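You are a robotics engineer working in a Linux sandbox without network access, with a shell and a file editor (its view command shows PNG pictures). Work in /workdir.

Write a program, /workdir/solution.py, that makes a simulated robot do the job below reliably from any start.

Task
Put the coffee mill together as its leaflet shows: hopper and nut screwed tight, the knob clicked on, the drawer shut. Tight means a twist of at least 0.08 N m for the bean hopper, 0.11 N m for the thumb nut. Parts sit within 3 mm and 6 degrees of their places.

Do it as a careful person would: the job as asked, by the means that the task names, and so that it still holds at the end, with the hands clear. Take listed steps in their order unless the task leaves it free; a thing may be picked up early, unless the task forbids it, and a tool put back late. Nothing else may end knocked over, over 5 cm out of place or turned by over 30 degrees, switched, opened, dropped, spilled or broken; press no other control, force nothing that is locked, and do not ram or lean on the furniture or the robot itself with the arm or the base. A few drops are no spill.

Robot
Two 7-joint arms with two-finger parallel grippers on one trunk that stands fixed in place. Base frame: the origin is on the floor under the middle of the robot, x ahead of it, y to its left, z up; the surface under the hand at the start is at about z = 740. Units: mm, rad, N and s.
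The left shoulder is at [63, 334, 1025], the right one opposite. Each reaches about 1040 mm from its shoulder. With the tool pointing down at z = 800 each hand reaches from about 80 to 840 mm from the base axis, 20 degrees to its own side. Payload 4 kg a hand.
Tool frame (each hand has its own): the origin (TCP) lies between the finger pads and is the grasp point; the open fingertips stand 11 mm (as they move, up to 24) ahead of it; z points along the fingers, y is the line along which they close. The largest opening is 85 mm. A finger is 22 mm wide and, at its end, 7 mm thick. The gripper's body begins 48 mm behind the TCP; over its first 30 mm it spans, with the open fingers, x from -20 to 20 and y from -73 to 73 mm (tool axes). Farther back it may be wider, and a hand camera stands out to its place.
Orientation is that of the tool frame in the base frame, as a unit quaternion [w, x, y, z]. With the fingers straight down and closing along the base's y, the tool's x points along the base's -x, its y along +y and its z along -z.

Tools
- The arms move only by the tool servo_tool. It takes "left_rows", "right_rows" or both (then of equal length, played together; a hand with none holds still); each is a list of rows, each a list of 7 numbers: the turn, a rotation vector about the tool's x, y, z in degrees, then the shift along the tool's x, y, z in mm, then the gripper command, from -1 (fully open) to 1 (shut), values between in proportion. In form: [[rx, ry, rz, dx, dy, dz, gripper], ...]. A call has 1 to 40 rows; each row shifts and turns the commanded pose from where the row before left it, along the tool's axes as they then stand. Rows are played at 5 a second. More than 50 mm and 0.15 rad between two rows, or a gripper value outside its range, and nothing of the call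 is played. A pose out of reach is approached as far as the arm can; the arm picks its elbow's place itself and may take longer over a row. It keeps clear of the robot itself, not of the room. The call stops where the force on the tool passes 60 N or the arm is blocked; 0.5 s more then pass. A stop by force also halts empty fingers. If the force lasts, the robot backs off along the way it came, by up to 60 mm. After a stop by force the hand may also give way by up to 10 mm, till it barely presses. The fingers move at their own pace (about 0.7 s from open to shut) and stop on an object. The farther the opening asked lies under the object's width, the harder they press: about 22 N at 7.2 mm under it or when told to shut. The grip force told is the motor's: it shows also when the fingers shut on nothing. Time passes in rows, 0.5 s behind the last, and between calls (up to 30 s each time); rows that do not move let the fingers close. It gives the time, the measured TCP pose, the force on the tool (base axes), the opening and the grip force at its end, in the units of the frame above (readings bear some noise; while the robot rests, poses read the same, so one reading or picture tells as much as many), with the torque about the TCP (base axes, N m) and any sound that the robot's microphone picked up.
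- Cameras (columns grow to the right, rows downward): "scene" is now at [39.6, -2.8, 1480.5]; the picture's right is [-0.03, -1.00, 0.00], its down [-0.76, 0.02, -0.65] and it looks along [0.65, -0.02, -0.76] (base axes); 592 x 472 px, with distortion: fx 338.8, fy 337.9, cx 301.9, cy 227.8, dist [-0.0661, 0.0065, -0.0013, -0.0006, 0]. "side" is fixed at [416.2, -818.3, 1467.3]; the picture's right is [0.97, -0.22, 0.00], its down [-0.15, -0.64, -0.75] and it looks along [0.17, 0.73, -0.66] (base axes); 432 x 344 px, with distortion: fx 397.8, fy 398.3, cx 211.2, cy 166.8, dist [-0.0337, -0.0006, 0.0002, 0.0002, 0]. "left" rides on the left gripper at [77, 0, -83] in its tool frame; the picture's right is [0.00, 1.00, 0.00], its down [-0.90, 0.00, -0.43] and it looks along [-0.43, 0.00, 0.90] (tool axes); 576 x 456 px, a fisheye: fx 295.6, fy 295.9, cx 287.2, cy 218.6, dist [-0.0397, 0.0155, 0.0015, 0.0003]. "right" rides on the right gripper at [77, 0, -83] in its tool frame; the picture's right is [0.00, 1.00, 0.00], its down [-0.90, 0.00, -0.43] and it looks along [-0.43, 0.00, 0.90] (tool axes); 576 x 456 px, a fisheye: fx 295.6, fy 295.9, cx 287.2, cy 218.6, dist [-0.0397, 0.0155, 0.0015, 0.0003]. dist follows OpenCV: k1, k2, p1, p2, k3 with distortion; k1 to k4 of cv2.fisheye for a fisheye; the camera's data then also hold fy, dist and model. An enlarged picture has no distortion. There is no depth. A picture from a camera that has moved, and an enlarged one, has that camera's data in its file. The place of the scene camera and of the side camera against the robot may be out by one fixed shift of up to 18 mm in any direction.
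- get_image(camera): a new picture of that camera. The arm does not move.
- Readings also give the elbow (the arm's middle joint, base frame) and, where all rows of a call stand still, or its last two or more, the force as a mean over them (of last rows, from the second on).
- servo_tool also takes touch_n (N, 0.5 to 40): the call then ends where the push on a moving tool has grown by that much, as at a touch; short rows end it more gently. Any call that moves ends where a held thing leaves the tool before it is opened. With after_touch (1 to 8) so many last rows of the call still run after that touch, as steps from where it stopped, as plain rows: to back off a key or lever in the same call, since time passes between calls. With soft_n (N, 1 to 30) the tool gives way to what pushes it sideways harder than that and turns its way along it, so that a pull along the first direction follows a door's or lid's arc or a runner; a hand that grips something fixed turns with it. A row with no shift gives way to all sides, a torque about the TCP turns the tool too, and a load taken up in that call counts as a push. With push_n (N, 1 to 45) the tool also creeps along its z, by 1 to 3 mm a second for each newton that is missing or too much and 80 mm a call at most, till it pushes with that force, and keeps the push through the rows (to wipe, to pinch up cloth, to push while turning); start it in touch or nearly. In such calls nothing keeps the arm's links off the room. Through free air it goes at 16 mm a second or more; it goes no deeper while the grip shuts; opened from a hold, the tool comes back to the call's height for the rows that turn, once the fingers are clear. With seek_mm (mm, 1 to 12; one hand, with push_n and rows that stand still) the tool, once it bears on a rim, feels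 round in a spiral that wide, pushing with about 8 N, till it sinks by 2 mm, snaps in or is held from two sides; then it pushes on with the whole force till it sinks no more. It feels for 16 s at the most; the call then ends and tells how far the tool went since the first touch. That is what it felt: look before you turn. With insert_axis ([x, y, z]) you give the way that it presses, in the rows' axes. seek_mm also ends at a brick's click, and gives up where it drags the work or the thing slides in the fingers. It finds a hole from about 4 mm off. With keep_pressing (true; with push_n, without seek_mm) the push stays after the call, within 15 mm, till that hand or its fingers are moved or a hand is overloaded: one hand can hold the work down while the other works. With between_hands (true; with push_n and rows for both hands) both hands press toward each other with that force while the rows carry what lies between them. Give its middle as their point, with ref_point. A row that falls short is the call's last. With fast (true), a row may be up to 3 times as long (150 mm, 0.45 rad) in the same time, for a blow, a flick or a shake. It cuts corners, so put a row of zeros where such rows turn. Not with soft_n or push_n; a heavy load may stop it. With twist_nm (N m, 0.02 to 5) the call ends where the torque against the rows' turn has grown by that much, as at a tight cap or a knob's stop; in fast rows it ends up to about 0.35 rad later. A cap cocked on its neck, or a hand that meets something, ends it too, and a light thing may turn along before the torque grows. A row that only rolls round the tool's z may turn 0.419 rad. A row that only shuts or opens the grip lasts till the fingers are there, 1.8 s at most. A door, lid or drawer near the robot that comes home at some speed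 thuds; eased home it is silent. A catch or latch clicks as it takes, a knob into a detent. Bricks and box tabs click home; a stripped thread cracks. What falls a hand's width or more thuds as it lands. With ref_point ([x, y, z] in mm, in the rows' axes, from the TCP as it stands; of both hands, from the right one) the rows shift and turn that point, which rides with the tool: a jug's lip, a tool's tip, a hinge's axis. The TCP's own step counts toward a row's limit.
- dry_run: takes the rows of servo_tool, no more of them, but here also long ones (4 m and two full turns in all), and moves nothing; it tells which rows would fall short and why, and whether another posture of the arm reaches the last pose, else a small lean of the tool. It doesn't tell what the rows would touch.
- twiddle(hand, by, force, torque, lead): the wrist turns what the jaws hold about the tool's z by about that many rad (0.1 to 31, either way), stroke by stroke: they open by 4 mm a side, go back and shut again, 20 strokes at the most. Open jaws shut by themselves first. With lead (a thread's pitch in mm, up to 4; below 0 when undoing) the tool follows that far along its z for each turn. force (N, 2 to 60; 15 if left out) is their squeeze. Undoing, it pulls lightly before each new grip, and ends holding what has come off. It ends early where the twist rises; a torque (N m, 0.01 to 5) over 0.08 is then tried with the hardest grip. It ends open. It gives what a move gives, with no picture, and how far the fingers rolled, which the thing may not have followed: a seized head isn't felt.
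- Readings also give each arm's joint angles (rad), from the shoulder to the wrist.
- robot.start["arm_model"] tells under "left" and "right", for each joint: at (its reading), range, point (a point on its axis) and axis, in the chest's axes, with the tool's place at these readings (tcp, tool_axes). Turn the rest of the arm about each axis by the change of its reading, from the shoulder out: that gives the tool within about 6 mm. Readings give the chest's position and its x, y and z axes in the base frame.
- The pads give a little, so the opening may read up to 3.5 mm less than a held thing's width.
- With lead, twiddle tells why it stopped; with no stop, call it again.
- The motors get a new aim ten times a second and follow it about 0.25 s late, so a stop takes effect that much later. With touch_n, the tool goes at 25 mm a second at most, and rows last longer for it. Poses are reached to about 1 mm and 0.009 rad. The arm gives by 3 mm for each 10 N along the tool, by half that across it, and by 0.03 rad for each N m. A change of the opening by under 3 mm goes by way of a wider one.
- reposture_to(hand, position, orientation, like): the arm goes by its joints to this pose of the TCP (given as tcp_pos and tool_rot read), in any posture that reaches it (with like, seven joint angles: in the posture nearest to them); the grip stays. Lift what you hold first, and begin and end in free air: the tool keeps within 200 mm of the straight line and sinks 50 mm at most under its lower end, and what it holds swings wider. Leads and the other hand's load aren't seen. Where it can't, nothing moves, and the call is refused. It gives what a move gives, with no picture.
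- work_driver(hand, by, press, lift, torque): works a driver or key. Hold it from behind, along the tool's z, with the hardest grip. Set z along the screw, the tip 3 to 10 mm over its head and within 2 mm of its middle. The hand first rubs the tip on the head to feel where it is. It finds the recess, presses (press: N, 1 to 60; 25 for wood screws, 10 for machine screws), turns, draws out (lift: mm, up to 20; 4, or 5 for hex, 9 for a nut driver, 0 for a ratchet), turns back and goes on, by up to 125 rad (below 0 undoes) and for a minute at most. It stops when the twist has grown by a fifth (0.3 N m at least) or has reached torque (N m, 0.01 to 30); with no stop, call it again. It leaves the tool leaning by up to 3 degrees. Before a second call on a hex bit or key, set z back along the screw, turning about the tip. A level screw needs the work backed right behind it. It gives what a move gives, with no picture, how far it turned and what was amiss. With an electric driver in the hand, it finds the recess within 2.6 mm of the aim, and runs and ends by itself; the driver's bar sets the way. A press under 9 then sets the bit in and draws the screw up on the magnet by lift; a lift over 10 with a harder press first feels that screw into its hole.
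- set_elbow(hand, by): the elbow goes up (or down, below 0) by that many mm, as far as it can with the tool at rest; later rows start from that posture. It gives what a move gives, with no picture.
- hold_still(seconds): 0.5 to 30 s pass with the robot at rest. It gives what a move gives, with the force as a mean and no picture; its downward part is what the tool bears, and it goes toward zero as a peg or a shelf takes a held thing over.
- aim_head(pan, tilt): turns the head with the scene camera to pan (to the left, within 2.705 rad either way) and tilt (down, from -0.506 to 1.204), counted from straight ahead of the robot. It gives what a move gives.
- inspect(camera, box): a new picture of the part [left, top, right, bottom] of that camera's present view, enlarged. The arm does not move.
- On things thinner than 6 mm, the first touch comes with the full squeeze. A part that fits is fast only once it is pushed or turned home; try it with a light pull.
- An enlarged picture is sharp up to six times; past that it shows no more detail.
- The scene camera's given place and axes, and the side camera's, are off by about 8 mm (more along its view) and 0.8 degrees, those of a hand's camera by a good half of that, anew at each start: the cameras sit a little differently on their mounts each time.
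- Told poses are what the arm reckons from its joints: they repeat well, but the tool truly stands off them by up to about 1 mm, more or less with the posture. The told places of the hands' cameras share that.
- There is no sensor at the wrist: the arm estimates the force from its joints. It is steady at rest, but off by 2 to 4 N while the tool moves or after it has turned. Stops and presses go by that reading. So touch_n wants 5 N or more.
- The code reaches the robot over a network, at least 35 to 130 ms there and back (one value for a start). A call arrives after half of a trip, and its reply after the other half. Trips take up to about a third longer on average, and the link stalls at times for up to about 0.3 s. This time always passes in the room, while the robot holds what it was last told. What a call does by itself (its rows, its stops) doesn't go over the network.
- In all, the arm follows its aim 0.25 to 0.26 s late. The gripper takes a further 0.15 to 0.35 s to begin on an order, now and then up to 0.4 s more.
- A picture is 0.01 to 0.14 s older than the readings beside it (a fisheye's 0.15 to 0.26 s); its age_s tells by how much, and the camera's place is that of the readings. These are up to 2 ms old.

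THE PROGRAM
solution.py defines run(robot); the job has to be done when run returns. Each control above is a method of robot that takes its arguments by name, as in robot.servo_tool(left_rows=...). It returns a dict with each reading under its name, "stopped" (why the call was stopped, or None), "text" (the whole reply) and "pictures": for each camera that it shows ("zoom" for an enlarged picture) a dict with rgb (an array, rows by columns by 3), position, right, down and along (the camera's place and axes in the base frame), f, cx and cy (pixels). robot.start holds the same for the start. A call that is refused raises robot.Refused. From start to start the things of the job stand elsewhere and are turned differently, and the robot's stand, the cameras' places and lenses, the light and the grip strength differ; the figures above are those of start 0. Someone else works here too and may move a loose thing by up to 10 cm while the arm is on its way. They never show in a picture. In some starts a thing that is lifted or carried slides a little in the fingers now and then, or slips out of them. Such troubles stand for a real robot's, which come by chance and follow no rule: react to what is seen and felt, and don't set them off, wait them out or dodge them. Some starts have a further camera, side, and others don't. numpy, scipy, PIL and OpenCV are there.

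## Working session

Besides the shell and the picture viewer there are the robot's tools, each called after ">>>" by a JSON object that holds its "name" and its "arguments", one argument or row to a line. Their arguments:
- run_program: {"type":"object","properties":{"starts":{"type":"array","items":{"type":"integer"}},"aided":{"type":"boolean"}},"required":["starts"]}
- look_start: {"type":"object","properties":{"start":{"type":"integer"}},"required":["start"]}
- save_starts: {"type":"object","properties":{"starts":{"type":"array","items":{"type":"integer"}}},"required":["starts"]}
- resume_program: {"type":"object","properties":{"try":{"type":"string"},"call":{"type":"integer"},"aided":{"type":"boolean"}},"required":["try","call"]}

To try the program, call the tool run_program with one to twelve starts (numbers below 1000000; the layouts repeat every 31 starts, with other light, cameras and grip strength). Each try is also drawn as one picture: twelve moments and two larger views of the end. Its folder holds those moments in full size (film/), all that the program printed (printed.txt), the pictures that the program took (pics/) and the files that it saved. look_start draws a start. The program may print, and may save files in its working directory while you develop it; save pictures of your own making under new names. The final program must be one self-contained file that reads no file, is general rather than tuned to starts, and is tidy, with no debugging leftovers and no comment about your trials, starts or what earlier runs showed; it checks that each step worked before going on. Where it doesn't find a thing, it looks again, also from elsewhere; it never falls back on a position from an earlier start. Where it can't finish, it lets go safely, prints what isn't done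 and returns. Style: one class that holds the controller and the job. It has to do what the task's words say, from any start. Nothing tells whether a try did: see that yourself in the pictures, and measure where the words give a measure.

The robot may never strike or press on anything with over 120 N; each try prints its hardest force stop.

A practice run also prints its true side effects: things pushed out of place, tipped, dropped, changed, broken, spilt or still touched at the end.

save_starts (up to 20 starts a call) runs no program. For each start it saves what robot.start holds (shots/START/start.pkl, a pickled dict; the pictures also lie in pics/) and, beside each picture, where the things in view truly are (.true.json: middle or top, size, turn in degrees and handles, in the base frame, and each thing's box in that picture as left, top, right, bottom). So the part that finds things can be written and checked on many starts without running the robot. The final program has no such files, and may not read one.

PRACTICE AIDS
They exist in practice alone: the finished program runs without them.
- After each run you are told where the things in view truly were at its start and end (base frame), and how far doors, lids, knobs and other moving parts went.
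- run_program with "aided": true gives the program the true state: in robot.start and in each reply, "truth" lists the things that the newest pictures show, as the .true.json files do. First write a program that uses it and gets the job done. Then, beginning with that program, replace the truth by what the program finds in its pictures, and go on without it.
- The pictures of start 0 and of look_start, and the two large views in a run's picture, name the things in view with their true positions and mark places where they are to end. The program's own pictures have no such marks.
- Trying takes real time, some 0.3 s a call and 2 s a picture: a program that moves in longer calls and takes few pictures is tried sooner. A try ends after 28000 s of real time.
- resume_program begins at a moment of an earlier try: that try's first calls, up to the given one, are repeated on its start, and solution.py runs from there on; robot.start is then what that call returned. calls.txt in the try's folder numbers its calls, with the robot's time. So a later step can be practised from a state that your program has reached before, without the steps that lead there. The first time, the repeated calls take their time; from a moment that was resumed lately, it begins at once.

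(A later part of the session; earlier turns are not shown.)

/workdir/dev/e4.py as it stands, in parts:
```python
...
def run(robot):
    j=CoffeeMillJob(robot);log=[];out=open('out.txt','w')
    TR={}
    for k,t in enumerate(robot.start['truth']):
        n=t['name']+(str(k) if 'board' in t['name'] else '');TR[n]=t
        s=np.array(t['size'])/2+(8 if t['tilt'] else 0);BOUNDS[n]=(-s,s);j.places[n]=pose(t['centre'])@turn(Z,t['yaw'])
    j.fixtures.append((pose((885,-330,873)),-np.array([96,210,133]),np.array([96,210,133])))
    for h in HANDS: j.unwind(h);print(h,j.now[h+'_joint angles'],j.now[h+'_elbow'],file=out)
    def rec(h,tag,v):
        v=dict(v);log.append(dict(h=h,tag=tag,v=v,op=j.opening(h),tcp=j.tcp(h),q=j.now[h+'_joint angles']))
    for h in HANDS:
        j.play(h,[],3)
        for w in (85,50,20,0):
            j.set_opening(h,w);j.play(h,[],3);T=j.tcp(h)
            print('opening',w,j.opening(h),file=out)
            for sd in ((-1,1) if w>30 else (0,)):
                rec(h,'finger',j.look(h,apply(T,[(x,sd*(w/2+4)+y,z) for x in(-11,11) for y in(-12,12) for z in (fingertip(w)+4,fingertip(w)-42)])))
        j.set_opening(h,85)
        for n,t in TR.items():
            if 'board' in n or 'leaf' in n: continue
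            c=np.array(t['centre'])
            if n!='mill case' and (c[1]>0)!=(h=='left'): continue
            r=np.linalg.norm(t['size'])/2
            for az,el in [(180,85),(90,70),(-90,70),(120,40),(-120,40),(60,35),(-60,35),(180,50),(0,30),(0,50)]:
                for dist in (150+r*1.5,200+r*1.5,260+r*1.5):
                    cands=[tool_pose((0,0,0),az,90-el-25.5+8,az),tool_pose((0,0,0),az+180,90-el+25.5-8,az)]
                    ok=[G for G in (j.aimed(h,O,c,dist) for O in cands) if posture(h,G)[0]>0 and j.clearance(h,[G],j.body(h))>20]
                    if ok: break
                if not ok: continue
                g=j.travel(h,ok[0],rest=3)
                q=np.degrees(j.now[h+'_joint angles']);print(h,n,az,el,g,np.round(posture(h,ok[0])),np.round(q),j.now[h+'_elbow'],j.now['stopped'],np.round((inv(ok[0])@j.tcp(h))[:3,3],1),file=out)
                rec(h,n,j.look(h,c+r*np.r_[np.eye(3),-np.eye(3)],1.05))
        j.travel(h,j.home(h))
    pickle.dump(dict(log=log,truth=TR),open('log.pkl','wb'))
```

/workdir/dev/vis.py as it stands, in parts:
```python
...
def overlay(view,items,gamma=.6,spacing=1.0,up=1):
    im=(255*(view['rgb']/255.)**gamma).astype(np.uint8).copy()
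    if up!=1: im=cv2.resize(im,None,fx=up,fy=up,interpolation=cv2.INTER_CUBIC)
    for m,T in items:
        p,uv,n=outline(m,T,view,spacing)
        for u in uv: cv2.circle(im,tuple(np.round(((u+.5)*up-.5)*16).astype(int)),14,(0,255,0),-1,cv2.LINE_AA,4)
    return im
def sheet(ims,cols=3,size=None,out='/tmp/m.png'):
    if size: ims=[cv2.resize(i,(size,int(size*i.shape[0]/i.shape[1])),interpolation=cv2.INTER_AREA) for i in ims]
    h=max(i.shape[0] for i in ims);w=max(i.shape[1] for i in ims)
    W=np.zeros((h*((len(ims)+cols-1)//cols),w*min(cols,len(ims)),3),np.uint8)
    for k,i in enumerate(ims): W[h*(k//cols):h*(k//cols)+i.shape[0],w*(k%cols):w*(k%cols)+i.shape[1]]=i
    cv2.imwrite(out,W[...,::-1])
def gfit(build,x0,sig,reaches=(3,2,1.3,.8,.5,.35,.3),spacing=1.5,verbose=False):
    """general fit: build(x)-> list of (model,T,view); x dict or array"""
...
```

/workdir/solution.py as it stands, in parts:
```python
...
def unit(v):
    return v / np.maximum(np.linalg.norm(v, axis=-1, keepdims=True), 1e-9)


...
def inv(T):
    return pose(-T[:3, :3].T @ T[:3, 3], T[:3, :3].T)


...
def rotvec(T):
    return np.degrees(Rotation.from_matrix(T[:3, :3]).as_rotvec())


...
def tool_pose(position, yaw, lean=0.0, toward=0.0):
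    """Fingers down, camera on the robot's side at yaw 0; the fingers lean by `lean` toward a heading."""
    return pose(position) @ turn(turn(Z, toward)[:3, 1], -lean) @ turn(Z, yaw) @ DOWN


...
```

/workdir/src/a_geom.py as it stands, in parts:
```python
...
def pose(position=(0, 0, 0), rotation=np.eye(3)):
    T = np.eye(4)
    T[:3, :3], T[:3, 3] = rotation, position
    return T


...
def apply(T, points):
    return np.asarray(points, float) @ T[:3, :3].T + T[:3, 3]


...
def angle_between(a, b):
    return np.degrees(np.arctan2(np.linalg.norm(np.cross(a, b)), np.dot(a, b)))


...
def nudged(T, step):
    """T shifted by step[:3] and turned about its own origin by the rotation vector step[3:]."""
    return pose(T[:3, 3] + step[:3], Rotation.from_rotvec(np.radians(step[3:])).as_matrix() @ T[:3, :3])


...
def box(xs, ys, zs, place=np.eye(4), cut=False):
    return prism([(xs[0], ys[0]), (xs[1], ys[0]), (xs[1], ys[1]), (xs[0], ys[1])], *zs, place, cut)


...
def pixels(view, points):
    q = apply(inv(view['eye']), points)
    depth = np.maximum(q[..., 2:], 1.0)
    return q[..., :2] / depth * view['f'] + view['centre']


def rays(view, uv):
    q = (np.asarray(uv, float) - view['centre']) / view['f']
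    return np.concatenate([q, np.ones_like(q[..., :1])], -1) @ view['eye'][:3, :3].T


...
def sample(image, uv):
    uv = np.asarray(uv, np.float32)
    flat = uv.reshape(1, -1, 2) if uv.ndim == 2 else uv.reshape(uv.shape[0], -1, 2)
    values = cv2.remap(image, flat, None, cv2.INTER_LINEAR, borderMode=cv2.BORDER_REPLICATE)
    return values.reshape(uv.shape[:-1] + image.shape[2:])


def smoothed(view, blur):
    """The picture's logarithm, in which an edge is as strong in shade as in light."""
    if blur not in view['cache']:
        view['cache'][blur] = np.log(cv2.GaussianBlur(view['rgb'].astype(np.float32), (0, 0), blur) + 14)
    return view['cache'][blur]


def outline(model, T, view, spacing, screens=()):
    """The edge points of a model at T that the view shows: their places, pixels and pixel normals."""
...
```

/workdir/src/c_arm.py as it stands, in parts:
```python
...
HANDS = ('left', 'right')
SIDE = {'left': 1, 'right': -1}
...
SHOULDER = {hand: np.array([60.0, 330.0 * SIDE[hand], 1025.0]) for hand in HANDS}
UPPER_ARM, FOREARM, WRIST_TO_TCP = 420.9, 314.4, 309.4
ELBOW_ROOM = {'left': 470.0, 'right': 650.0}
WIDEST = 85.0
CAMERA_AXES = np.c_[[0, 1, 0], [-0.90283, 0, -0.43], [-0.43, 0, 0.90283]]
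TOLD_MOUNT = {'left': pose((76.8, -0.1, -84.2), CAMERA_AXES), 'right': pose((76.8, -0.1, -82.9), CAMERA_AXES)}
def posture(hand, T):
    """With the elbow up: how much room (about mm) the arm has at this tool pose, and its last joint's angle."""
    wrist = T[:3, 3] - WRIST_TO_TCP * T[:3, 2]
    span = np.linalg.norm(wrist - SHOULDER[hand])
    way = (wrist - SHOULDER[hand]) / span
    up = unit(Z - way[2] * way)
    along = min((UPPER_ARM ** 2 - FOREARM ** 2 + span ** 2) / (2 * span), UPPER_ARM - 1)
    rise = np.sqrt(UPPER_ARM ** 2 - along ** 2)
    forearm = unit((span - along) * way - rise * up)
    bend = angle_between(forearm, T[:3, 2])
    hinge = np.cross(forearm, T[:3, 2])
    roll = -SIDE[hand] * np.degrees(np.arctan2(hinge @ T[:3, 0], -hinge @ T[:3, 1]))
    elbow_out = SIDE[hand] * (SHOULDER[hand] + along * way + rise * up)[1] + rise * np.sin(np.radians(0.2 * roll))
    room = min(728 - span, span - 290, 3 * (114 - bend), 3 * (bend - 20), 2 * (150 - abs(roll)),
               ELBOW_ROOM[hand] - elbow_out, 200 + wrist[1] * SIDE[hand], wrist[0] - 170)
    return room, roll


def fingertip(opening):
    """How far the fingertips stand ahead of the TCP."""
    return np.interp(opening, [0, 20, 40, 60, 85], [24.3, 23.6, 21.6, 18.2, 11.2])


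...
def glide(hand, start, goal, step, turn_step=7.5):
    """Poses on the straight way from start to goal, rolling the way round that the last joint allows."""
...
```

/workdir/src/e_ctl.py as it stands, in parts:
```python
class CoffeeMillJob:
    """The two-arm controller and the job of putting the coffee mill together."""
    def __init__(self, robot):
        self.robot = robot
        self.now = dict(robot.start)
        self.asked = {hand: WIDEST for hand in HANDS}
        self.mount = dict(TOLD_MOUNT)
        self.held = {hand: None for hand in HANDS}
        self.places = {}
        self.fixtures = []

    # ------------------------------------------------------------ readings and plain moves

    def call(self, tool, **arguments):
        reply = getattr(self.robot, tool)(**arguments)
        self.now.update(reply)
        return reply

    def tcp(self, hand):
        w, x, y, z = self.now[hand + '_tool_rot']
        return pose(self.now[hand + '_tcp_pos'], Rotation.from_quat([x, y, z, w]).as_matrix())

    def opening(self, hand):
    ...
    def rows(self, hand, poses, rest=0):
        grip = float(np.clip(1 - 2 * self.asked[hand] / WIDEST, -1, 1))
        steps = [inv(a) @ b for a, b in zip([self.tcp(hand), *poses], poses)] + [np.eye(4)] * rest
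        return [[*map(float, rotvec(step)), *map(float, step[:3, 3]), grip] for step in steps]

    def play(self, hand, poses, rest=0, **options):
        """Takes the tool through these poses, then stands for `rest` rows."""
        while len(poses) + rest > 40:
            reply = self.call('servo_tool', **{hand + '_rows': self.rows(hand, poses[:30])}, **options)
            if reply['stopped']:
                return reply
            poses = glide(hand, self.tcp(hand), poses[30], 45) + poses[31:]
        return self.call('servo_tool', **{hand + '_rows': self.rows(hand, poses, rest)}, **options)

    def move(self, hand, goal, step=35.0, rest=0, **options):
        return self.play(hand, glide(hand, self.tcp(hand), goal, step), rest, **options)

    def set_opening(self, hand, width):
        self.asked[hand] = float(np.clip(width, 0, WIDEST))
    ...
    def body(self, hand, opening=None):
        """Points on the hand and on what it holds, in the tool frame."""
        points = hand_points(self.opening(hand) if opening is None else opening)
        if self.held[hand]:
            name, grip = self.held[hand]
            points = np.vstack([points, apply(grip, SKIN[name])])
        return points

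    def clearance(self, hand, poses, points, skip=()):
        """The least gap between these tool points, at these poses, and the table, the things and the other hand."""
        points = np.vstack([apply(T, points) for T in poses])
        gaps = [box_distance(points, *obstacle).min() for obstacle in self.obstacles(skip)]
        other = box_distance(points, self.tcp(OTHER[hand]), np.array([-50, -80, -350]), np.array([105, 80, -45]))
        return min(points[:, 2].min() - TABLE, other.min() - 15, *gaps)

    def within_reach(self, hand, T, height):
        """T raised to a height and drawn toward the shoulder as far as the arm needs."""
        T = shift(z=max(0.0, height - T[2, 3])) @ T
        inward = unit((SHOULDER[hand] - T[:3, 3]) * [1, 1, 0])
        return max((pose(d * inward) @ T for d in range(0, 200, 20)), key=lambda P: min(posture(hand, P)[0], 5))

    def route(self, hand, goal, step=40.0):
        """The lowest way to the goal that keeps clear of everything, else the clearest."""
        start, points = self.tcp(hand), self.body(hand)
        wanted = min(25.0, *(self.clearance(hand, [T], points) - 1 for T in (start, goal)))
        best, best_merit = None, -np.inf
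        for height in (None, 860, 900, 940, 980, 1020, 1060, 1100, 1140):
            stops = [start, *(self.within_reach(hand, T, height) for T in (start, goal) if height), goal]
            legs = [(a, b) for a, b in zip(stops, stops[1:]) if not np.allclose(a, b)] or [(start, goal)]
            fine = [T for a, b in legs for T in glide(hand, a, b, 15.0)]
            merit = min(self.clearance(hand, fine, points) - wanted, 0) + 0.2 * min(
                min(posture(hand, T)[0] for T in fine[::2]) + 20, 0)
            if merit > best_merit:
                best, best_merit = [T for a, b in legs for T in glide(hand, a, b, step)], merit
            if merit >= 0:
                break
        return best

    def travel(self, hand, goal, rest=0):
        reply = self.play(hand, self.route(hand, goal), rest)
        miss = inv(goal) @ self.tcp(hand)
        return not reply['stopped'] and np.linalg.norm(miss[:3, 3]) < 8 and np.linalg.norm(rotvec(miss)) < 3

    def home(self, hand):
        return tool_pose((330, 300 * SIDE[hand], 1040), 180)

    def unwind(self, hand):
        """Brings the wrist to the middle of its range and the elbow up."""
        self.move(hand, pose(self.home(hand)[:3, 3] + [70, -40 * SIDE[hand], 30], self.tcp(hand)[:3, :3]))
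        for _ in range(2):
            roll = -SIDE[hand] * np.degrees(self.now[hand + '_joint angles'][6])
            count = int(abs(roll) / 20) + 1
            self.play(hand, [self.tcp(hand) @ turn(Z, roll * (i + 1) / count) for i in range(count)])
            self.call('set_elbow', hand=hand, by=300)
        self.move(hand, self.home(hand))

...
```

View /workdir/runs/006_start9/film.png

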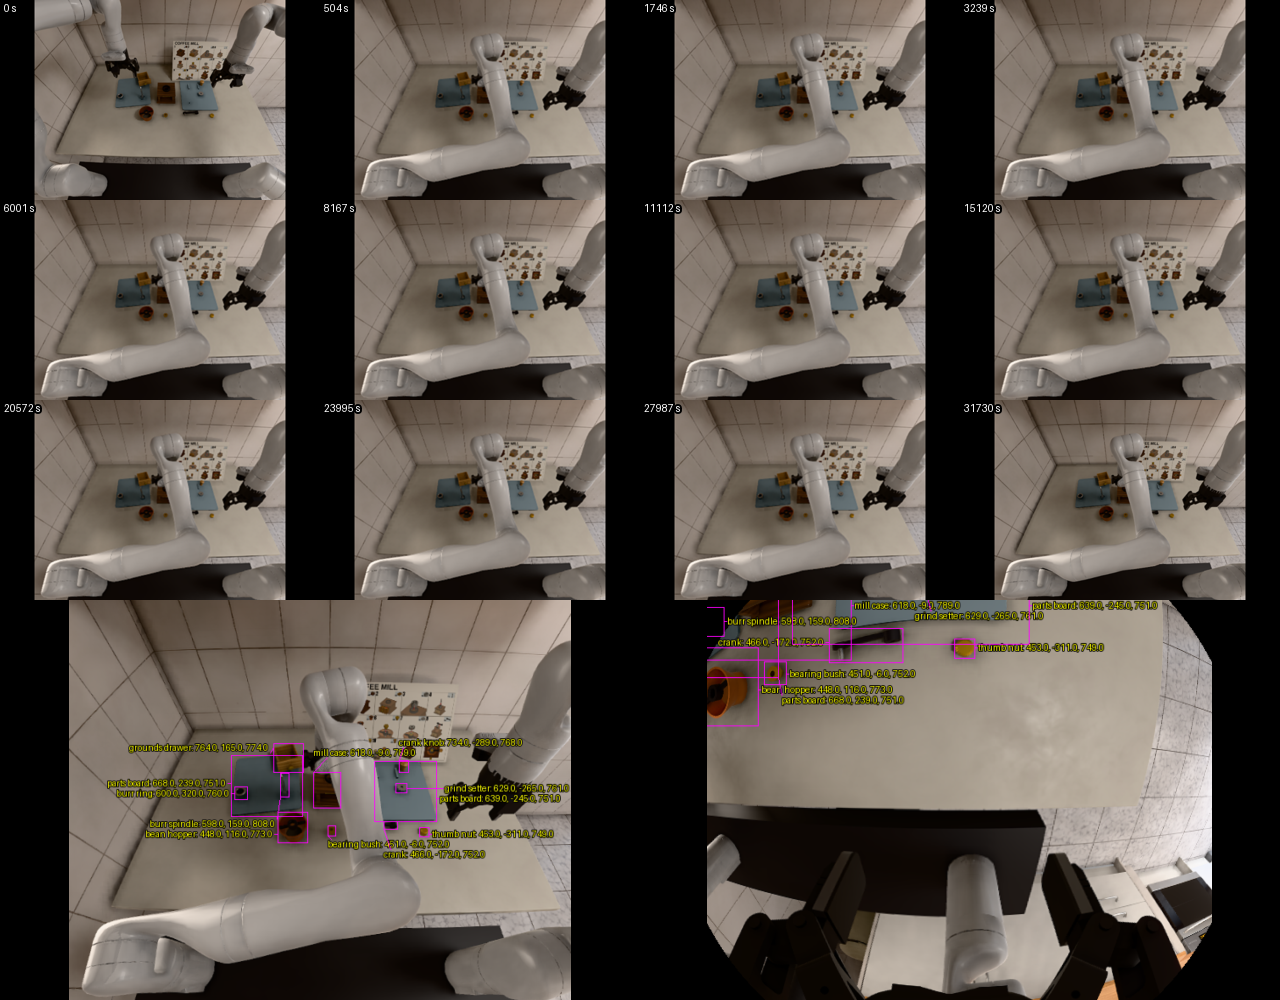

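```bash
cd /workdir
python3 - <<'E'
s=open('src/e_ctl.py').read()
a=s.index('    def call(');b=s.index('    def tcp(')
s=s[:a]+'''    def call(self, tool, **arguments):
        self.calls += 1
        if self.calls > MOST_CALLS:
            raise TimeoutError('the job takes too many steps')
        reply = getattr(self.robot, tool)(**arguments)
        self.now.update(reply)
        return reply

'''+s[b:]
s=s.replace("        self.fixtures = []\n","        self.fixtures = []\n        self.calls = 0\n")
a=s.index('    def play(');b=s.index('    def move(')
s=s[:a]+'''    def play(self, hand, poses, rest=0, **options):
        """Takes the tool through these poses, then stands for `rest` rows. Ends early where the arm does."""
        for first in range(0, max(len(poses), 1), 32):
            part, last = poses[first:first + 32], first + 32 >= len(poses)
            reply = self.call('servo_tool', **{hand + '_rows': self.rows(hand, part, rest * last)}, **options)
            if reply['stopped'] or last or not self.is_at(hand, part[-1], 5, 1.0):
                return reply

    def is_at(self, hand, T, mm=4.0, degrees=2.0):
        miss = inv(T) @ self.tcp(hand)
        return np.linalg.norm(miss[:3, 3]) < mm and np.linalg.norm(rotvec(miss)) < degrees

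'''+s[b:]
a=s.index('    def travel(');b=s.index('    def home(')
s=s[:a]+'''    def travel(self, hand, goal, rest=0):
        for _ in range(2):
            self.play(hand, self.route(hand, goal), rest)
            if self.is_at(hand, goal):
                return True
            self.call('set_elbow', hand=hand, by=300)
        return False

'''+s[b:]
open('src/e_ctl.py','w').write(s)
s=open('src/c_arm.py').read()
s=s.replace("WIDEST = 85.0","WIDEST = 85.0\nMOST_CALLS = 2500")
open('src/c_arm.py','w').write(s)
E
cat > dev/build.sh <<'E'
#!/bin/bash
# usage: build.sh <watchdog seconds> <dev file>...   (dev build with a hard real-time watchdog)
cd /workdir; w=$1; shift
cat src/[a-z]_*.py "$@" > solution.py
cat >> solution.py <<F

_run = run
def run(robot):
    import threading, os, sys
    def bark():
        print('WATCHDOG', flush=True); os._exit(3)
    t = threading.Timer($w, bark); t.daemon = True; t.start()
    try: _run(robot)
    finally: t.cancel()
F
python3 -c "import ast;ast.parse(open('solution.py').read())" && ! grep -n '^ *while ' solution.py; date
E
chmod +x dev/build.sh
cat > dev/e5.py <<'E'
import pickle,time
TABLE=740.
BOUNDS={};SKIN={};MOST_CALLS=70
def swivel(j,h):
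    T=j.tcp(h);W=T[:3,3]-WRIST_TO_TCP*T[:3,2];way=unit(W-SHOULDER[h]);up=unit(Z-way[2]*way);e=np.array(j.now[h+'_elbow'])-SHOULDER[h]
    return np.degrees(np.arctan2(e@np.cross(up,way)*SIDE[h],e@up))
def run(robot):
    j=CoffeeMillJob(robot);out=open('out.txt','w',buffering=1);t0=time.time()
    def rep(h,tag,G=None):
        print(h,tag,'sw %.0f'%swivel(j,h),np.round(posture(h,j.tcp(h))),np.round(np.degrees(j.now[h+'_joint angles'])),j.now[h+'_elbow'],'' if G is None else j.is_at(h,G),j.now['clock'],round(time.time()-t0),file=out)
        if G is not None and not j.is_at(h,G): print([l for l in j.now['text'].split('\n') if 'short' in l or 'reach' in l or 'stop' in l],file=out)
    for h in HANDS:
        rep(h,'start');j.unwind(h);rep(h,'unwound')
    h='left'
    for p,y,l,tw in [((520,0,960),180,0,0),((520,0,960),60,0,0),((520,0,960),230,0,0),((520,0,960),20,0,0),((520,0,960),180,0,0),((750,100,950),180,30,0),((750,100,950),90,30,0),((520,0,960),180,0,0),((520,200,960),120,35,120),((520,200,960),-120,35,-120),((520,0,960),180,0,0)]:
        G=tool_pose(p,y,l,tw);j.move(h,G);rep(h,str((p,y,l,tw)),G)
    r=j.call('set_elbow',hand=h,by=300);rep(h,'elbow');print(r['text'][-600:],file=out)
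    G=tool_pose((900,0,960),180);r=j.move(h,G);print(r['text'],r.keys(),file=out)
    G=tool_pose((520,200,1000),90);q=Rotation.from_matrix(G[:3,:3]).as_quat()
    j.move(h,tool_pose((520,0,1000),180))
    r=j.call('reposture_to',hand=h,position=[520,200,1000],orientation=[float(v) for v in q[[3,0,1,2]]],like=[0.28,0.3,0,1.4,0,1.4,1.3]);rep(h,'repost',G)
E
dev/build.sh 300 dev/e5.py
```

```text
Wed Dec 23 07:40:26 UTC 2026
```

>>> {"name": "run_program", "arguments": {
  "starts": [14]
}}

```text
start 14: the program ran to its end; ended at 77 s after 27 calls; force stops 0; side effects: none; picture: runs/007_start14/film.png
truly, at the start (base frame, mm): mill case middle [534.0, 27.0, 789.0], turned -99.0 degrees; grounds drawer middle [741.0, 213.0, 774.0], turned -63.0 degrees; burr ring middle [568.0, 312.0, 760.0], turned -6.0 degrees; burr spindle middle [628.0, 187.0, 808.0], turned -83.0 degrees; bearing bush middle [478.0, -251.0, 752.0], turned 75.0 degrees; grind setter middle [658.0, -233.0, 761.0], turned -87.0 degrees; crank middle [682.0, -140.0, 761.0], turned 19.0 degrees; bean hopper middle [723.0, 410.0, 779.0], turned 126.0 degrees; thumb nut middle [775.0, -277.0, 757.0], turned 35.0 degrees; crank knob middle [601.0, -260.0, 768.0], turned 43.0 degrees; parts board middle [666.0, -212.0, 751.0], turned -87.0 degrees
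truly, at the end (base frame, mm): mill case middle [534.0, 27.0, 789.0], turned -99.0 degrees; grounds drawer middle [741.0, 213.0, 774.0], turned -63.0 degrees; burr ring middle [568.0, 312.0, 760.0], turned -6.0 degrees; burr spindle middle [628.0, 187.0, 808.0], turned -83.0 degrees; bearing bush middle [478.0, -251.0, 752.0], turned 75.0 degrees; grind setter middle [658.0, -233.0, 761.0], turned -87.0 degrees; crank middle [682.0, -140.0, 761.0], turned 19.0 degrees; bean hopper middle [723.0, 410.0, 779.0], turned 126.0 degrees; thumb nut middle [775.0, -277.0, 757.0], turned 35.0 degrees; crank knob middle [601.0, -260.0, 768.0], turned 43.0 degrees; parts board middle [699.0, 267.0, 751.0], turned -83.0 degrees
```

```bash
cd /workdir; d=$(ls -d runs/* | tail -1); grep -v -E '^(right_|left_|chest|head)' $d/out.txt | cut -c1-330
```

```text
left start sw -0 [  18. -141.] [ -28.    5.   13.   95.   -1.   80. -140.] [91.0, 352.2, 1444.0]  0.0 0
left unwound sw 3 [126.  -6.] [ 24.  -5.  16. 112.   1.  72.  -8.] [32.0, 348.0, 1443.9]  13.6 6
right start sw 33 [-34. 167.] [-23.  30. -60.  81.  26.  84. 144.] [243.8, -419.0, 1393.1]  13.6 6
right unwound sw 7 [125.  -7.] [ 50.  -7.  40. 113.   5.  72. -12.] [36.8, -368.3, 1442.9]  21.8 10
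left ((520, 0, 960), 180, 0, 0) sw -4 [110. -36.] [ 39.  39.   8.  67.  -5.  75. -32.] [267.2, 165.9, 1352.0] True 25.4 11
left ((520, 0, 960), 60, 0, 0) sw 16 [111.  84.] [ 25.  41. -21.  66.  14.  76.  75.] [309.1, 219.1, 1345.9] True 30.2 13
left ((520, 0, 960), 230, 0, 0) sw -12 [114. -86.] [ 45.  39.  20.  68. -13.  75. -77.] [251.2, 143.8, 1351.0] True 35.4 15
left ((520, 0, 960), 20, 0, 0) sw 23 [ 51. 125.] [ 21.  42. -30.  66.  20.  77. 111.] [323.0, 235.0, 1339.9] True 41.8 18
left ((520, 0, 960), 180, 0, 0) sw -3 [111. -35.] [ 39.  39.   7.  67.  -5.  75. -32.] [268.1, 168.8, 1353.0] True 46.8 20
left ((750, 100, 950), 180, 30, 0) sw -8 [ 69. -33.] [ 30.  44.  13.  67.   3.  42. -24.] [316.0, 190.9, 1328.2] True 49.0 21
left ((750, 100, 950), 90, 30, 0) sw 8 [65. 56.] [19. 44. -8. 68. 26. 43. 51.] [335.9, 240.1, 1328.9] True 52.0 22
left ((520, 0, 960), 180, 0, 0) sw -3 [112. -35.] [ 39.  39.   6.  67.  -4.  74. -33.] [269.0, 169.8, 1353.9] True 55.3 24
left ((520, 200, 960), 120, 35, 120) sw 3 [31. 32.] [ 27.  49.  -1.  58.  19. 104.  32.] [345.0, 192.0, 1302.0] True 57.9 25
left ((520, 200, 960), -120, 35, -120) sw -7 [ 87. -50.] [  4.  39.  12.  77. -35.  88. -45.] [327.0, 316.1, 1350.0] True 61.9 27
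left ((520, 0, 960), 180, 0, 0) sw -3 [111. -36.] [ 39.  39.   7.  67.  -4.  75. -33.] [268.0, 168.0, 1353.0] True 64.5 28
left elbow sw -3 [111. -36.] [ 39.  39.   7.  67.  -5.  75. -33.] [268.0, 169.1, 1353.1]  65.4 28
ft_joint angles: [0.679, 0.674, 0.119, 1.166, -0.08, 1.304, -0.571]
left hand out of reach, approached as far as the arm can: row 1
clock: 67.7
left hand out of reach, approached as far as the arm can: row 5 (row 5: joint 4 at its end (1 is at the shoulder); short by 21.0 mm and 0.0 rad)
left joints allow a turn about the tool's z of: [3.491, -2.618]
left repost sw 2 [126.  74.] [15. 25. -1. 83.  0. 72. 74.] [234.0, 287.9, 1406.0] True 76.7 33
```

```bash
cd /workdir; python3 - <<'E'
s=open('src/e_ctl.py').read()
a=s.index('    def route(');b=s.index('    def home(')
s=s[:a]+'''    def route(self, hand, goal, step=40.0):
        """The lowest way to the goal that keeps clear of everything, else the clearest."""
        start, points = self.tcp(hand), self.body(hand)
        wanted = min(25.0, *(self.clearance(hand, [T], points) - 1 for T in (start, goal)))
        needed = min(0.0, *(posture(hand, T)[0] for T in (start, goal))) - 5
        neutral = tool_pose((start[:3, 3] + goal[:3, 3]) / 2, 180)
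        best, best_merit = None, -np.inf
        for by_way_of in ([], [neutral]):
            for height in (0, 860, 900, 940, 980, 1020, 1060, 1100):
                stops = [start, *(self.within_reach(hand, T, height) for T in (start, *by_way_of, goal)), goal]
                legs = [(a, b) for a, b in zip(stops, stops[1:]) if not np.allclose(a, b)] or [(start, goal)]
                fine = [T for a, b in legs for T in glide(hand, a, b, 15.0)]
                merit = (min(self.clearance(hand, fine, points) - wanted, 0)
                         + 0.3 * min(min(posture(hand, T)[0] for T in fine[::2]) - needed, 0))
                if merit > best_merit:
                    best, best_merit = legs, merit
                if merit >= 0:
                    break
            if best_merit >= 0:
                break
        return [T for a, b in best for T in glide(hand, a, b, step)]

    def travel(self, hand, goal, rest=0):
        for _ in range(2):
            self.play(hand, self.route(hand, goal), rest)
            way = unit(apply(self.tcp(hand), -WRIST_TO_TCP * Z) - SHOULDER[hand])
            elbow = np.array(self.now[hand + '_elbow']) - SHOULDER[hand]
            if angle_between(np.cross(way, elbow), np.cross(way, Z)) > 35:
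                self.call('set_elbow', hand=hand, by=300)
            if self.is_at(hand, goal):
                return True
        return False

'''+s[b:]
open('src/e_ctl.py','w').write(s)
s=open('src/c_arm.py').read()
s=s.replace("np.radians(0.2 * roll)","np.radians(0.18 * roll)")
open('src/c_arm.py','w').write(s)
s=open('dev/e4.py').read()
s=s.replace("open('out.txt','w')","open('out.txt','w',buffering=1)").replace("BOUNDS={};SKIN={}","BOUNDS={};SKIN={};MOST_CALLS=330")
s=s.replace("[(180,85),(90,70),(-90,70),(120,40),(-120,40),(60,35),(-60,35),(180,50),(0,30),(0,50)]","[(180,85),(180,55),(90,70),(100,40),(55,30),(-55,30),(-100,40),(-90,70)]")
s=s.replace("        j.travel(h,j.home(h))\n","        j.travel(h,j.home(h))\n        pickle.dump(dict(log=log,truth=TR),open('log.pkl','wb'))\n")
s=s.replace("j.fixtures.append((pose((885,-330,873))","j.fixtures.append((pose(np.array(TR['grind setter']['centre'])+[246,-6,112])")
open('dev/e4.py','w').write(s)
E
dev/build.sh 600 dev/e4.py
```

```text
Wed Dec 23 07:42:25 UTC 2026
```

>>> {"name": "run_program", "arguments": {
  "starts": [6,14,19],
  "aided": true
}}

```text
start 6: the program ran to its end; ended at 336 s after 198 calls; force stops 0; side effects: none; picture: runs/008_start6/film.png
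truly, at the start (base frame, mm): mill case middle [513.0, -56.0, 789.0], turned -27.0 degrees; grounds drawer middle [699.0, 121.0, 774.0], turned 77.0 degrees; burr ring middle [688.0, 267.0, 760.0], turned 163.0 degrees; burr spindle middle [584.0, 119.0, 808.0], turned -93.0 degrees; bearing bush middle [589.0, -207.0, 760.0], turned -144.0 degrees; grind setter middle [638.0, -320.0, 761.0], turned -91.0 degrees; crank middle [673.0, -162.0, 758.0], turned 169.0 degrees; bean hopper middle [592.0, 324.0, 780.0], turned 9.0 degrees; thumb nut middle [441.0, -219.0, 749.0], turned 80.0 degrees; crank knob middle [682.0, -388.0, 768.0], turned 139.0 degrees; parts board middle [648.0, -300.0, 751.0], turned -91.0 degrees; parts board middle [667.0, 185.0, 751.0], turned -93.0 degrees
truly, at the end (base frame, mm): mill case middle [513.0, -56.0, 789.0], turned -27.0 degrees; grounds drawer middle [699.0, 121.0, 774.0], turned 77.0 degrees; burr ring middle [688.0, 267.0, 760.0], turned 163.0 degrees; burr spindle middle [584.0, 119.0, 808.0], turned -93.0 degrees; bearing bush middle [589.0, -207.0, 760.0], turned -144.0 degrees; grind setter middle [638.0, -320.0, 761.0], turned -91.0 degrees; crank middle [673.0, -162.0, 758.0], turned 169.0 degrees; bean hopper middle [592.0, 324.0, 780.0], turned 9.0 degrees; thumb nut middle [441.0, -219.0, 749.0], turned 80.0 degrees; crank knob middle [682.0, -388.0, 768.0], turned 139.0 degrees; parts board middle [648.0, -300.0, 751.0], turned -91.0 degrees

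start 14: the program ran to its end; ended at 331 s after 183 calls; force stops 0; side effects: none; picture: runs/008_start14/film.png
truly, at the start (base frame, mm): mill case middle [534.0, 27.0, 789.0], turned -99.0 degrees; grounds drawer middle [741.0, 213.0, 774.0], turned -63.0 degrees; burr ring middle [568.0, 312.0, 760.0], turned -6.0 degrees; burr spindle middle [628.0, 187.0, 808.0], turned -83.0 degrees; bearing bush middle [478.0, -251.0, 752.0], turned 75.0 degrees; grind setter middle [658.0, -233.0, 761.0], turned -87.0 degrees; crank middle [682.0, -140.0, 761.0], turned 19.0 degrees; bean hopper middle [723.0, 410.0, 779.0], turned 126.0 degrees; thumb nut middle [775.0, -277.0, 757.0], turned 35.0 degrees; crank knob middle [601.0, -260.0, 768.0], turned 43.0 degrees; parts board middle [666.0, -212.0, 751.0], turned -87.0 degrees
truly, at the end (base frame, mm): mill case middle [534.0, 27.0, 789.0], turned -99.0 degrees; grounds drawer middle [741.0, 213.0, 774.0], turned -63.0 degrees; burr ring middle [568.0, 312.0, 760.0], turned -6.0 degrees; burr spindle middle [628.0, 187.0, 808.0], turned -83.0 degrees; bearing bush middle [478.0, -251.0, 752.0], turned 75.0 degrees; grind setter middle [658.0, -233.0, 761.0], turned -87.0 degrees; crank middle [682.0, -140.0, 761.0], turned 19.0 degrees; bean hopper middle [723.0, 410.0, 779.0], turned 126.0 degrees; thumb nut middle [775.0, -277.0, 757.0], turned 35.0 degrees; crank knob middle [601.0, -260.0, 768.0], turned 43.0 degrees

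start 19: the program ran to its end; ended at 325 s after 194 calls; force stops 0; side effects: none; picture: runs/008_start19/film.png
truly, at the start (base frame, mm): mill case middle [652.0, 81.0, 789.0], turned -89.0 degrees; grounds drawer middle [699.0, 281.0, 774.0], turned -79.0 degrees; burr ring middle [537.0, 113.0, 752.0], turned 95.0 degrees; burr spindle middle [579.0, 247.0, 808.0], turned -79.0 degrees; bearing bush middle [477.0, 129.0, 752.0], turned -107.0 degrees; grind setter middle [613.0, -168.0, 761.0], turned -86.0 degrees; crank middle [446.0, -91.0, 758.0], turned 2.0 degrees; bean hopper middle [536.0, 430.0, 781.0], turned 60.0 degrees; thumb nut middle [659.0, -104.0, 757.0], turned 103.0 degrees; crank knob middle [551.0, -161.0, 768.0], turned -168.0 degrees; parts board middle [644.0, 332.0, 751.0], turned -79.0 degrees; parts board middle [621.0, -147.0, 751.0], turned -86.0 degrees
truly, at the end (base frame, mm): mill case middle [652.0, 81.0, 789.0], turned -89.0 degrees; grounds drawer middle [699.0, 281.0, 774.0], turned -79.0 degrees; burr ring middle [537.0, 113.0, 752.0], turned 95.0 degrees; burr spindle middle [579.0, 247.0, 808.0], turned -79.0 degrees; bearing bush middle [477.0, 129.0, 752.0], turned -107.0 degrees; grind setter middle [613.0, -168.0, 761.0], turned -86.0 degrees; crank middle [446.0, -91.0, 758.0], turned 2.0 degrees; bean hopper middle [536.0, 430.0, 781.0], turned 60.0 degrees; thumb nut middle [659.0, -104.0, 757.0], turned 103.0 degrees; crank knob middle [551.0, -161.0, 768.0], turned -168.0 degrees; parts board middle [644.0, 332.0, 751.0], turned -79.0 degrees; parts board middle [621.0, -147.0, 751.0], turned -86.0 degrees
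```

```bash
cd /workdir; for d in runs/008*; do echo $d; wc -l $d/out.txt; grep False $d/out.txt | cut -c1-200; done; grep opening runs/008_start6/out.txt | tr '\n' ' '; awk 'NR%6==0' runs/008_start6/out.txt | cut -c1-150
```

```text
runs/008_start14
74 runs/008_start14/out.txt
runs/008_start19
80 runs/008_start19/out.txt
runs/008_start6
80 runs/008_start6/out.txt
left bean hopper -55 30 False [ 44. -49.] [-37.  27.  -5. 105. -49.  58. -55.] [208.0, 447.9, 1400.9] stopped in row 3 (left hand): the arm was blocked; the commanded pose is now the measured one [-58
left bean hopper -100 40 False [ 40. -52.] [-35.  29.  -5. 101. -45.  61. -55.] [222.0, 450.0, 1394.0] stopped in row 2 (left hand): the arm was blocked; the commanded pose is now the measured one [-6
opening 85 85.0 opening 50 50.4 opening 20 20.3 opening 0 0.0 opening 85 85.0 opening 50 50.4 opening 20 20.3 opening 0 0.0 opening 0 0.0
left grounds drawer 180 85 True [108. -23.] [ 25.  41.   8.  66.  -2.  62. -18.] [315.0, 217.0, 1340.2] None [-0.7  0.   1.1]
left burr ring 180 85 True [63. -8.] [ 7. 40.  0. 86.  1. 41. -8.] [332.0, 303.2, 1345.1] None [ 0.5  0.5 -0.1]
left burr ring -90 70 True [ 80. -95.] [ 10.  53.  11.  57. -12.  70. -89.] [391.8, 276.0, 1278.0] None [ 0.3  0.4 -0.2]
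left burr spindle -100 40 True [118. -65.] [ -8.  43.  -8.  73. -28.  73. -69.] [344.1, 373.1, 1331.9] None [-0.2 -0.4  0. ]
left bean hopper 55 30 True [109.  49.] [ 24.  37. -20. 105.  63.  66.  43.] [292.0, 233.2, 1362.1] None [ 0.4 -0.3 -0.1]
opening 20 20.3
right bearing bush 180 85 True [ 56. -20.] [ 20.  28.   6. 101.   1.  39. -16.] [249.1, -265.9, 1395.0] None [-0.3  0.8 -0.4]
right bearing bush -100 40 True [47. 46.] [30. 61. -4. 45. 27. 97. 45.] [381.0, -147.3, 1226.9] None [0.1 0.1 0.8]
right grind setter -55 30 True [103.  52.] [43. 42. 15. 99. 46. 48. 60.] [270.9, -143.9, 1338.0] None [ 0.6 -0.4 -0. ]
right crank 55 30 True [ 59. -55.] [  4.  41.  21. 106. -81.  52. -50.] [334.8, -317.1, 1343.1] None [-0.   0.3  0.5]
right thumb nut 100 40 True [ 99. -39.] [ 12.  40.  34. 112. -55.  67. -23.] [329.0, -281.0, 1345.1] None [0.  0.3 0.7]
right crank knob 55 30 True [110. -60.] [-29.  49.   3.  85. -56.  58. -58.] [333.9, -488.0, 1302.0] None [0.7 0.2 0.7]
```

```bash
cd /workdir
sed -i "s/ELBOW_ROOM\[hand\] - elbow_out, 200 + wrist\[1\] \* SIDE\[hand\]/SIDE_ROOM[hand] - max(elbow_out, wrist[1] * SIDE[hand]), 200 + wrist[1] * SIDE[hand]/; s/^ELBOW_ROOM/SIDE_ROOM/" src/c_arm.py
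cat > dev/ba.py <<'E'
exec(open('/workdir/dev/vis.py').read());exec(open('/workdir/src/c_arm.py').read())
from scipy.optimize import least_squares
import itertools
sift=cv2.SIFT_create(4000,contrastThreshold=0.012)
res={}
for s in (6,14,19):
  D=pickle.load(open(f'runs/008_start{s}/log.pkl','rb'))
  for h in HANDS:
    V=[e['v'] for e in D['log'] if e['h']==h and e['tag']!='finger']
    F=[]
    for v in V:
        g=cv2.cvtColor(v['rgb'],cv2.COLOR_RGB2GRAY);g=(255*(g/255.)**.6).astype(np.uint8)
        k,d=sift.detectAndCompute(cv2.GaussianBlur(g,(0,0),1),None);F.append((np.array([p.pt for p in k])-.25,d))
    A=[];B=[];IA=[];IB=[]
    for i,j in itertools.combinations(range(len(V)),2):
        if F[i][1] is None or F[j][1] is None or len(F[i][0])<5 or len(F[j][0])<5 or abs(i-j)>8: continue
        m=[a for a,b in cv2.BFMatcher().knnMatch(F[i][1],F[j][1],k=2) if a.distance<.7*b.distance]
        if not m: continue
        a=F[i][0][[x.queryIdx for x in m]];b=F[j][0][[x.trainIdx for x in m]]
        ra,rb=unit(rays(V[i],a)),unit(rays(V[j],b));bl=V[j]['eye'][:3,3]-V[i]['eye'][:3,3];n=np.cross(ra,rb)
        ok=(np.abs(unit(n)@bl)<12)&(np.linalg.norm(n,axis=1)>.2)
        ta=(np.cross(bl,rb)*n).sum(1)/(n*n).sum(1);P=V[i]['eye'][:3,3]+ra*ta[:,None];ok&=(P[:,2]>730)&(P[:,2]<880)
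        for p,q in zip(a[ok],b[ok]):
            A.append(np.r_[(p-V[i]['centre'])/V[i]['f'],1]);B.append(np.r_[(q-V[j]['centre'])/V[j]['f'],1]);IA.append(i);IB.append(j)
    A,B=np.array(A),np.array(B);TT=np.array([v['tool'] for v in V])
    def f(x):
        E=TT@nudged(TOLD_MOUNT[h],x);ra=np.einsum('nij,nj->ni',E[IA,:3,:3],A);rb=np.einsum('nij,nj->ni',E[IB,:3,:3],B)
        return np.r_[(unit(np.cross(ra,rb))*(E[IB,:3,3]-E[IA,:3,3])).sum(1),x/[8,8,8,2,2,2]*.3]
    x=np.zeros(6)
    for sc in(4,2,1,.5): r=least_squares(f,x,loss='cauchy',f_scale=sc);x=r.x
    print(s,h,len(A),x,'inl',(np.abs(r.fun)<.5).mean().round(2),np.sqrt(np.diag(np.linalg.inv(r.jac.T@r.jac)))*.4)
    res[s,h]=x
pickle.dump(res,open('dev/ba.pkl','wb'))
E
python3 dev/ba.py
cat > /tmp/a.py <<'E'
exec(open('dev/vis.py').read())
D=pickle.load(open(f'runs/008_start19/log.pkl','rb'))
ims=[]
for n in ['mill case','grounds drawer','burr ring','burr spindle','bean hopper','crank']:
    L=[e for e in D['log'] if e['tag']==n];print(n,len(L))
    for e in [L[0],L[3],L[4],L[5]]: ims.append(overlay(e['v'],[]))
sheet(ims,6,320)
E
python3 /tmp/a.py
```

```text
6 left 350 [-0.51 -2.76  0.64 -0.13  0.09 -0.18] inl 0.27 [0.57 0.32 0.8  0.06 0.12 0.05]
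6 right 392 [-57.45   0.16 182.6    0.91   1.33  -1.04] inl 0.33 [0.67 0.05 2.23 0.31 0.11 0.95]
14 left 263 [-59.93   0.33 188.99  -0.12  -0.61  -0.06] inl 0.39 [0.82 0.06 2.24 0.07 0.2  0.06]
14 right 251 [-57.43   0.11 185.06   0.4    0.22  -0.91] inl 0.45 [0.86 0.05 2.96 0.11 0.12 0.33]
19 left 318 [-62.94  -0.02 194.4   -0.85   0.9   -0.45] inl 0.36 [1.09 0.07 3.57 0.06 0.13 0.13]
19 right 295 [-59.19  -0.3  189.34  -1.88  -0.8    9.17] inl 0.49 [0.62 0.05 1.95 0.36 0.08 0.97]
mill case 9
grounds drawer 5Traceback (most recent call last):
  File "/tmp/a.py", line 6, in <module>
    for e in [L[0],L[3],L[4],L[5]]: ims.append(overlay(e['v'],[]))
                             ~^^^
IndexError: list index out of range
```

View /tmp/m.png

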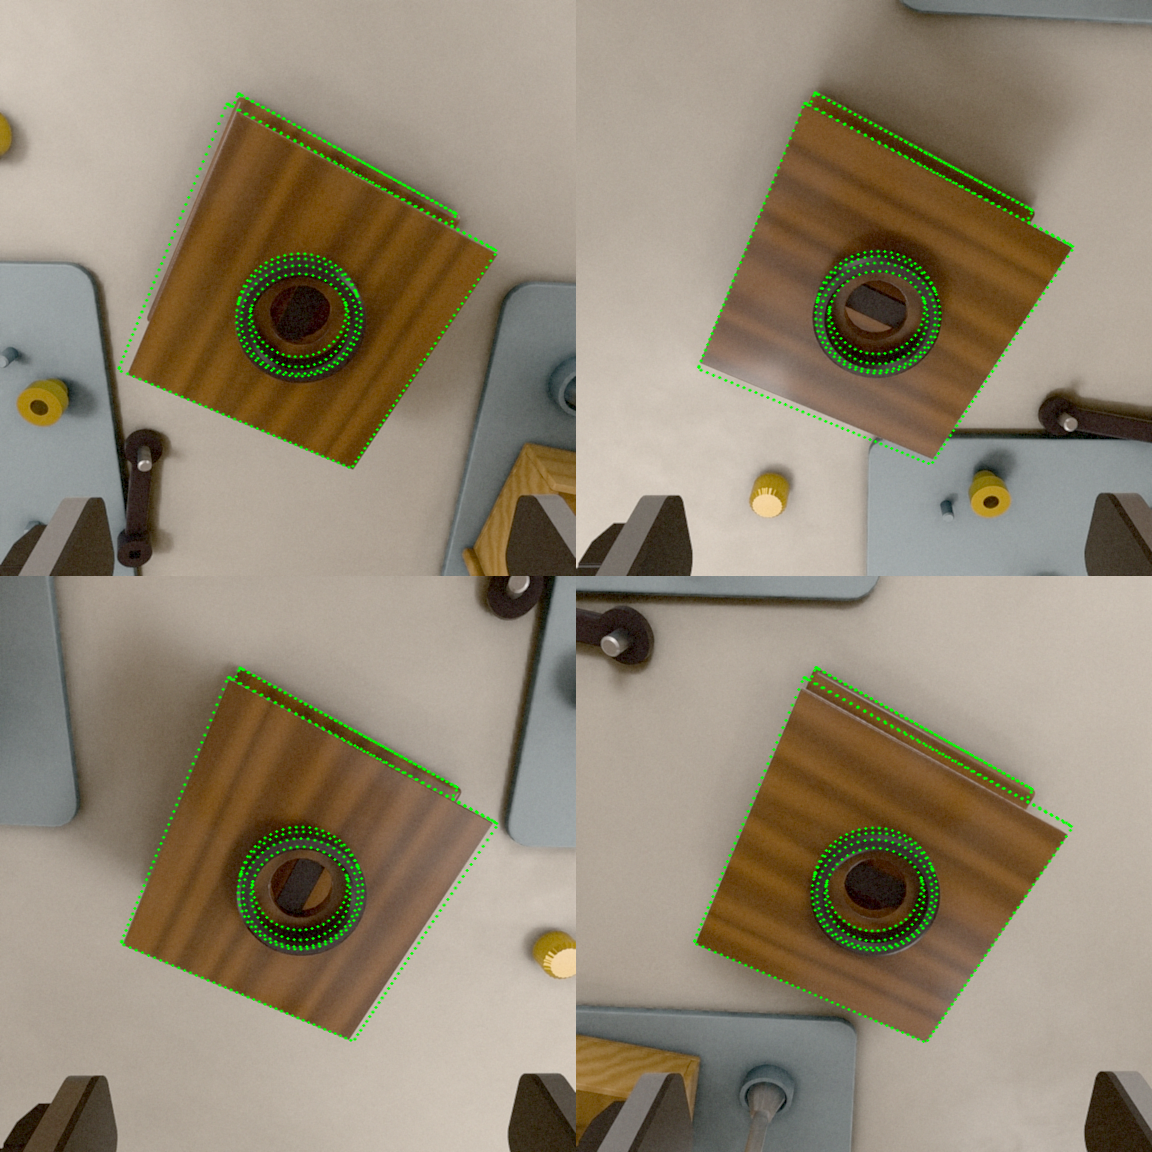

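```bash
cd /workdir; cat >> src/a_geom.py <<'E'


def edge_field(view, scale, tolerance):
    """Edge strength and doubled direction at each pixel, spread over `tolerance` mm (scale: pixels a mm)."""
    key = round(np.log(scale * tolerance) * 3)
    if ('field', key) not in view['cache']:
        spread = np.exp(key / 3)
        blur = 1 if spread < 3 else 2 if spread < 8 else 3
        gy, gx = np.gradient(smoothed(view, blur), axis=(0, 1))
        xx, yy, xy = (gx * gx).sum(2), (gy * gy).sum(2), (gx * gy).sum(2)
        field = np.dstack([xx - yy, 2 * xy]) / (xx + yy + (0.035 / np.sqrt(blur)) ** 2)[..., None]
        view['cache']['field', key] = cv2.GaussianBlur(field, (0, 0), spread) * max(1.0, spread / blur / 1.5)
    return view['cache']['field', key]


def edge_merits(model, T, views, shifts, tolerance, spacing, screens=()):
    """How well the model's edges match the pictures' when it is moved from T by each of the shifts."""
    total, count = np.zeros(len(shifts)), 0
    for view in views:
        p, uv, normal = outline(model, T, view, spacing, screens)
        if len(p):
            field = edge_field(view, view['f'] / apply(inv(view['eye']), p.mean(0))[2], tolerance)
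            doubled = np.c_[normal[:, 0] ** 2 - normal[:, 1] ** 2, 2 * normal[:, 0] * normal[:, 1]]
            total += (sample(field, pixels(view, p + shifts[:, None])) * doubled).sum((1, 2))
            count += len(p)
    return total / max(count, 25)


def grid(step, *reaches):
    axes = [np.arange(-int(r / step), int(r / step) + 1) * float(step) for r in reaches]
    return np.stack(np.meshgrid(*axes, indexing='ij'), -1).reshape(-1, len(reaches))
E
cat > /tmp/a.py <<'E'
exec(open('dev/vis.py').read());exec(open('src/c_arm.py').read())
from functools import lru_cache
@lru_cache(None)
def pads(w,tip,a=1.1,b=7.5,L=37.5):
    return [box((10,11),sorted((s*(w/2+a),s*(w/2+b))),(tip-L,tip)) for s in(-1,1)]
ims=[];res={}
for s in (6,14,19):
  D=pickle.load(open(f'runs/008_start{s}/log.pkl','rb'))
  for h in HANDS:
    E=[e for e in D['log'] if e['h']==h and e['tag']=='finger'];V=[dict(e['v'],eye=TOLD_MOUNT[h]) for e in E];W=[85,85,50,50,20,0]
    t=time.time();G=grid(1,12,12,12)
    m=sum(edge_merits(pads(w,fingertip(w)),np.eye(4),[v],G,.6,3) for v,w in zip(V,W));g=G[m.argmax()]
    def build(x): return [(pads(w,fingertip(w)+dz,*x[6:9]),np.eye(4),dict(v,eye=nudged(TOLD_MOUNT[h],x[:6]))) for v,w,dz in zip(V,W,[0,0,x[9],x[9],x[10],x[11]])]
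    x,sd,sh=gfit(build,[*-g,0,0,0,1.1,7.5,37.5,0,0,0],[3,3,3,.5,.5,.5,1,1,1,1,1,1],reaches=(1.5,1,.7,.5,.3,.2,.15),spacing=1.2)
    print(s,h,-g,x,round(sh,2),round(time.time()-t,1));res[s,h]=x[:6]
    if h=='left': ims+=[overlay(v,[(m,T)]) for m,T,v in [build(x)[i] for i in(0,3,4,5)]]
sheet(ims,4,400);pickle.dump(res,open('dev/ba.pkl','wb'))
E
python3 /tmp/a.py
```

```text
6 left [ 1. -3.  2.] [-0.28 -3.7   3.86 -0.33  0.14 -0.25  0.26  6.87 37.07  0.22  0.48 -0.37] 0.49 1.1
6 right [ 4. -5.  8.] [ 3.14 -5.38  8.81 -0.22  0.27  0.03  1.13  6.24 37.27  0.38 -0.13  0.24] 0.44 1.0
14 left [-2.  1.  6.] [-5.05  0.49  9.63 -0.09  0.26  0.03  0.74  5.6  36.92  0.03 -0.35 -0.07] 0.42 0.9
14 right [ 6. -1. -8.] [ 3.05 -0.01 -4.76  0.45  0.01  0.05  0.72  5.65 37.3  -0.42 -0.05  0.01] 0.39 0.9
19 left [1. 5. 6.] [ 0.34  4.55  6.73 -0.11  0.06 -0.15  0.73  7.13 37.46  0.37 -0.2   0.6 ] 0.41 0.9
19 right [ 1. -3.  2.] [-1.01 -3.36  4.55  0.43  0.06 -0.49  1.11  6.12 37.25  0.37  0.33  0.08] 0.44 0.9
```

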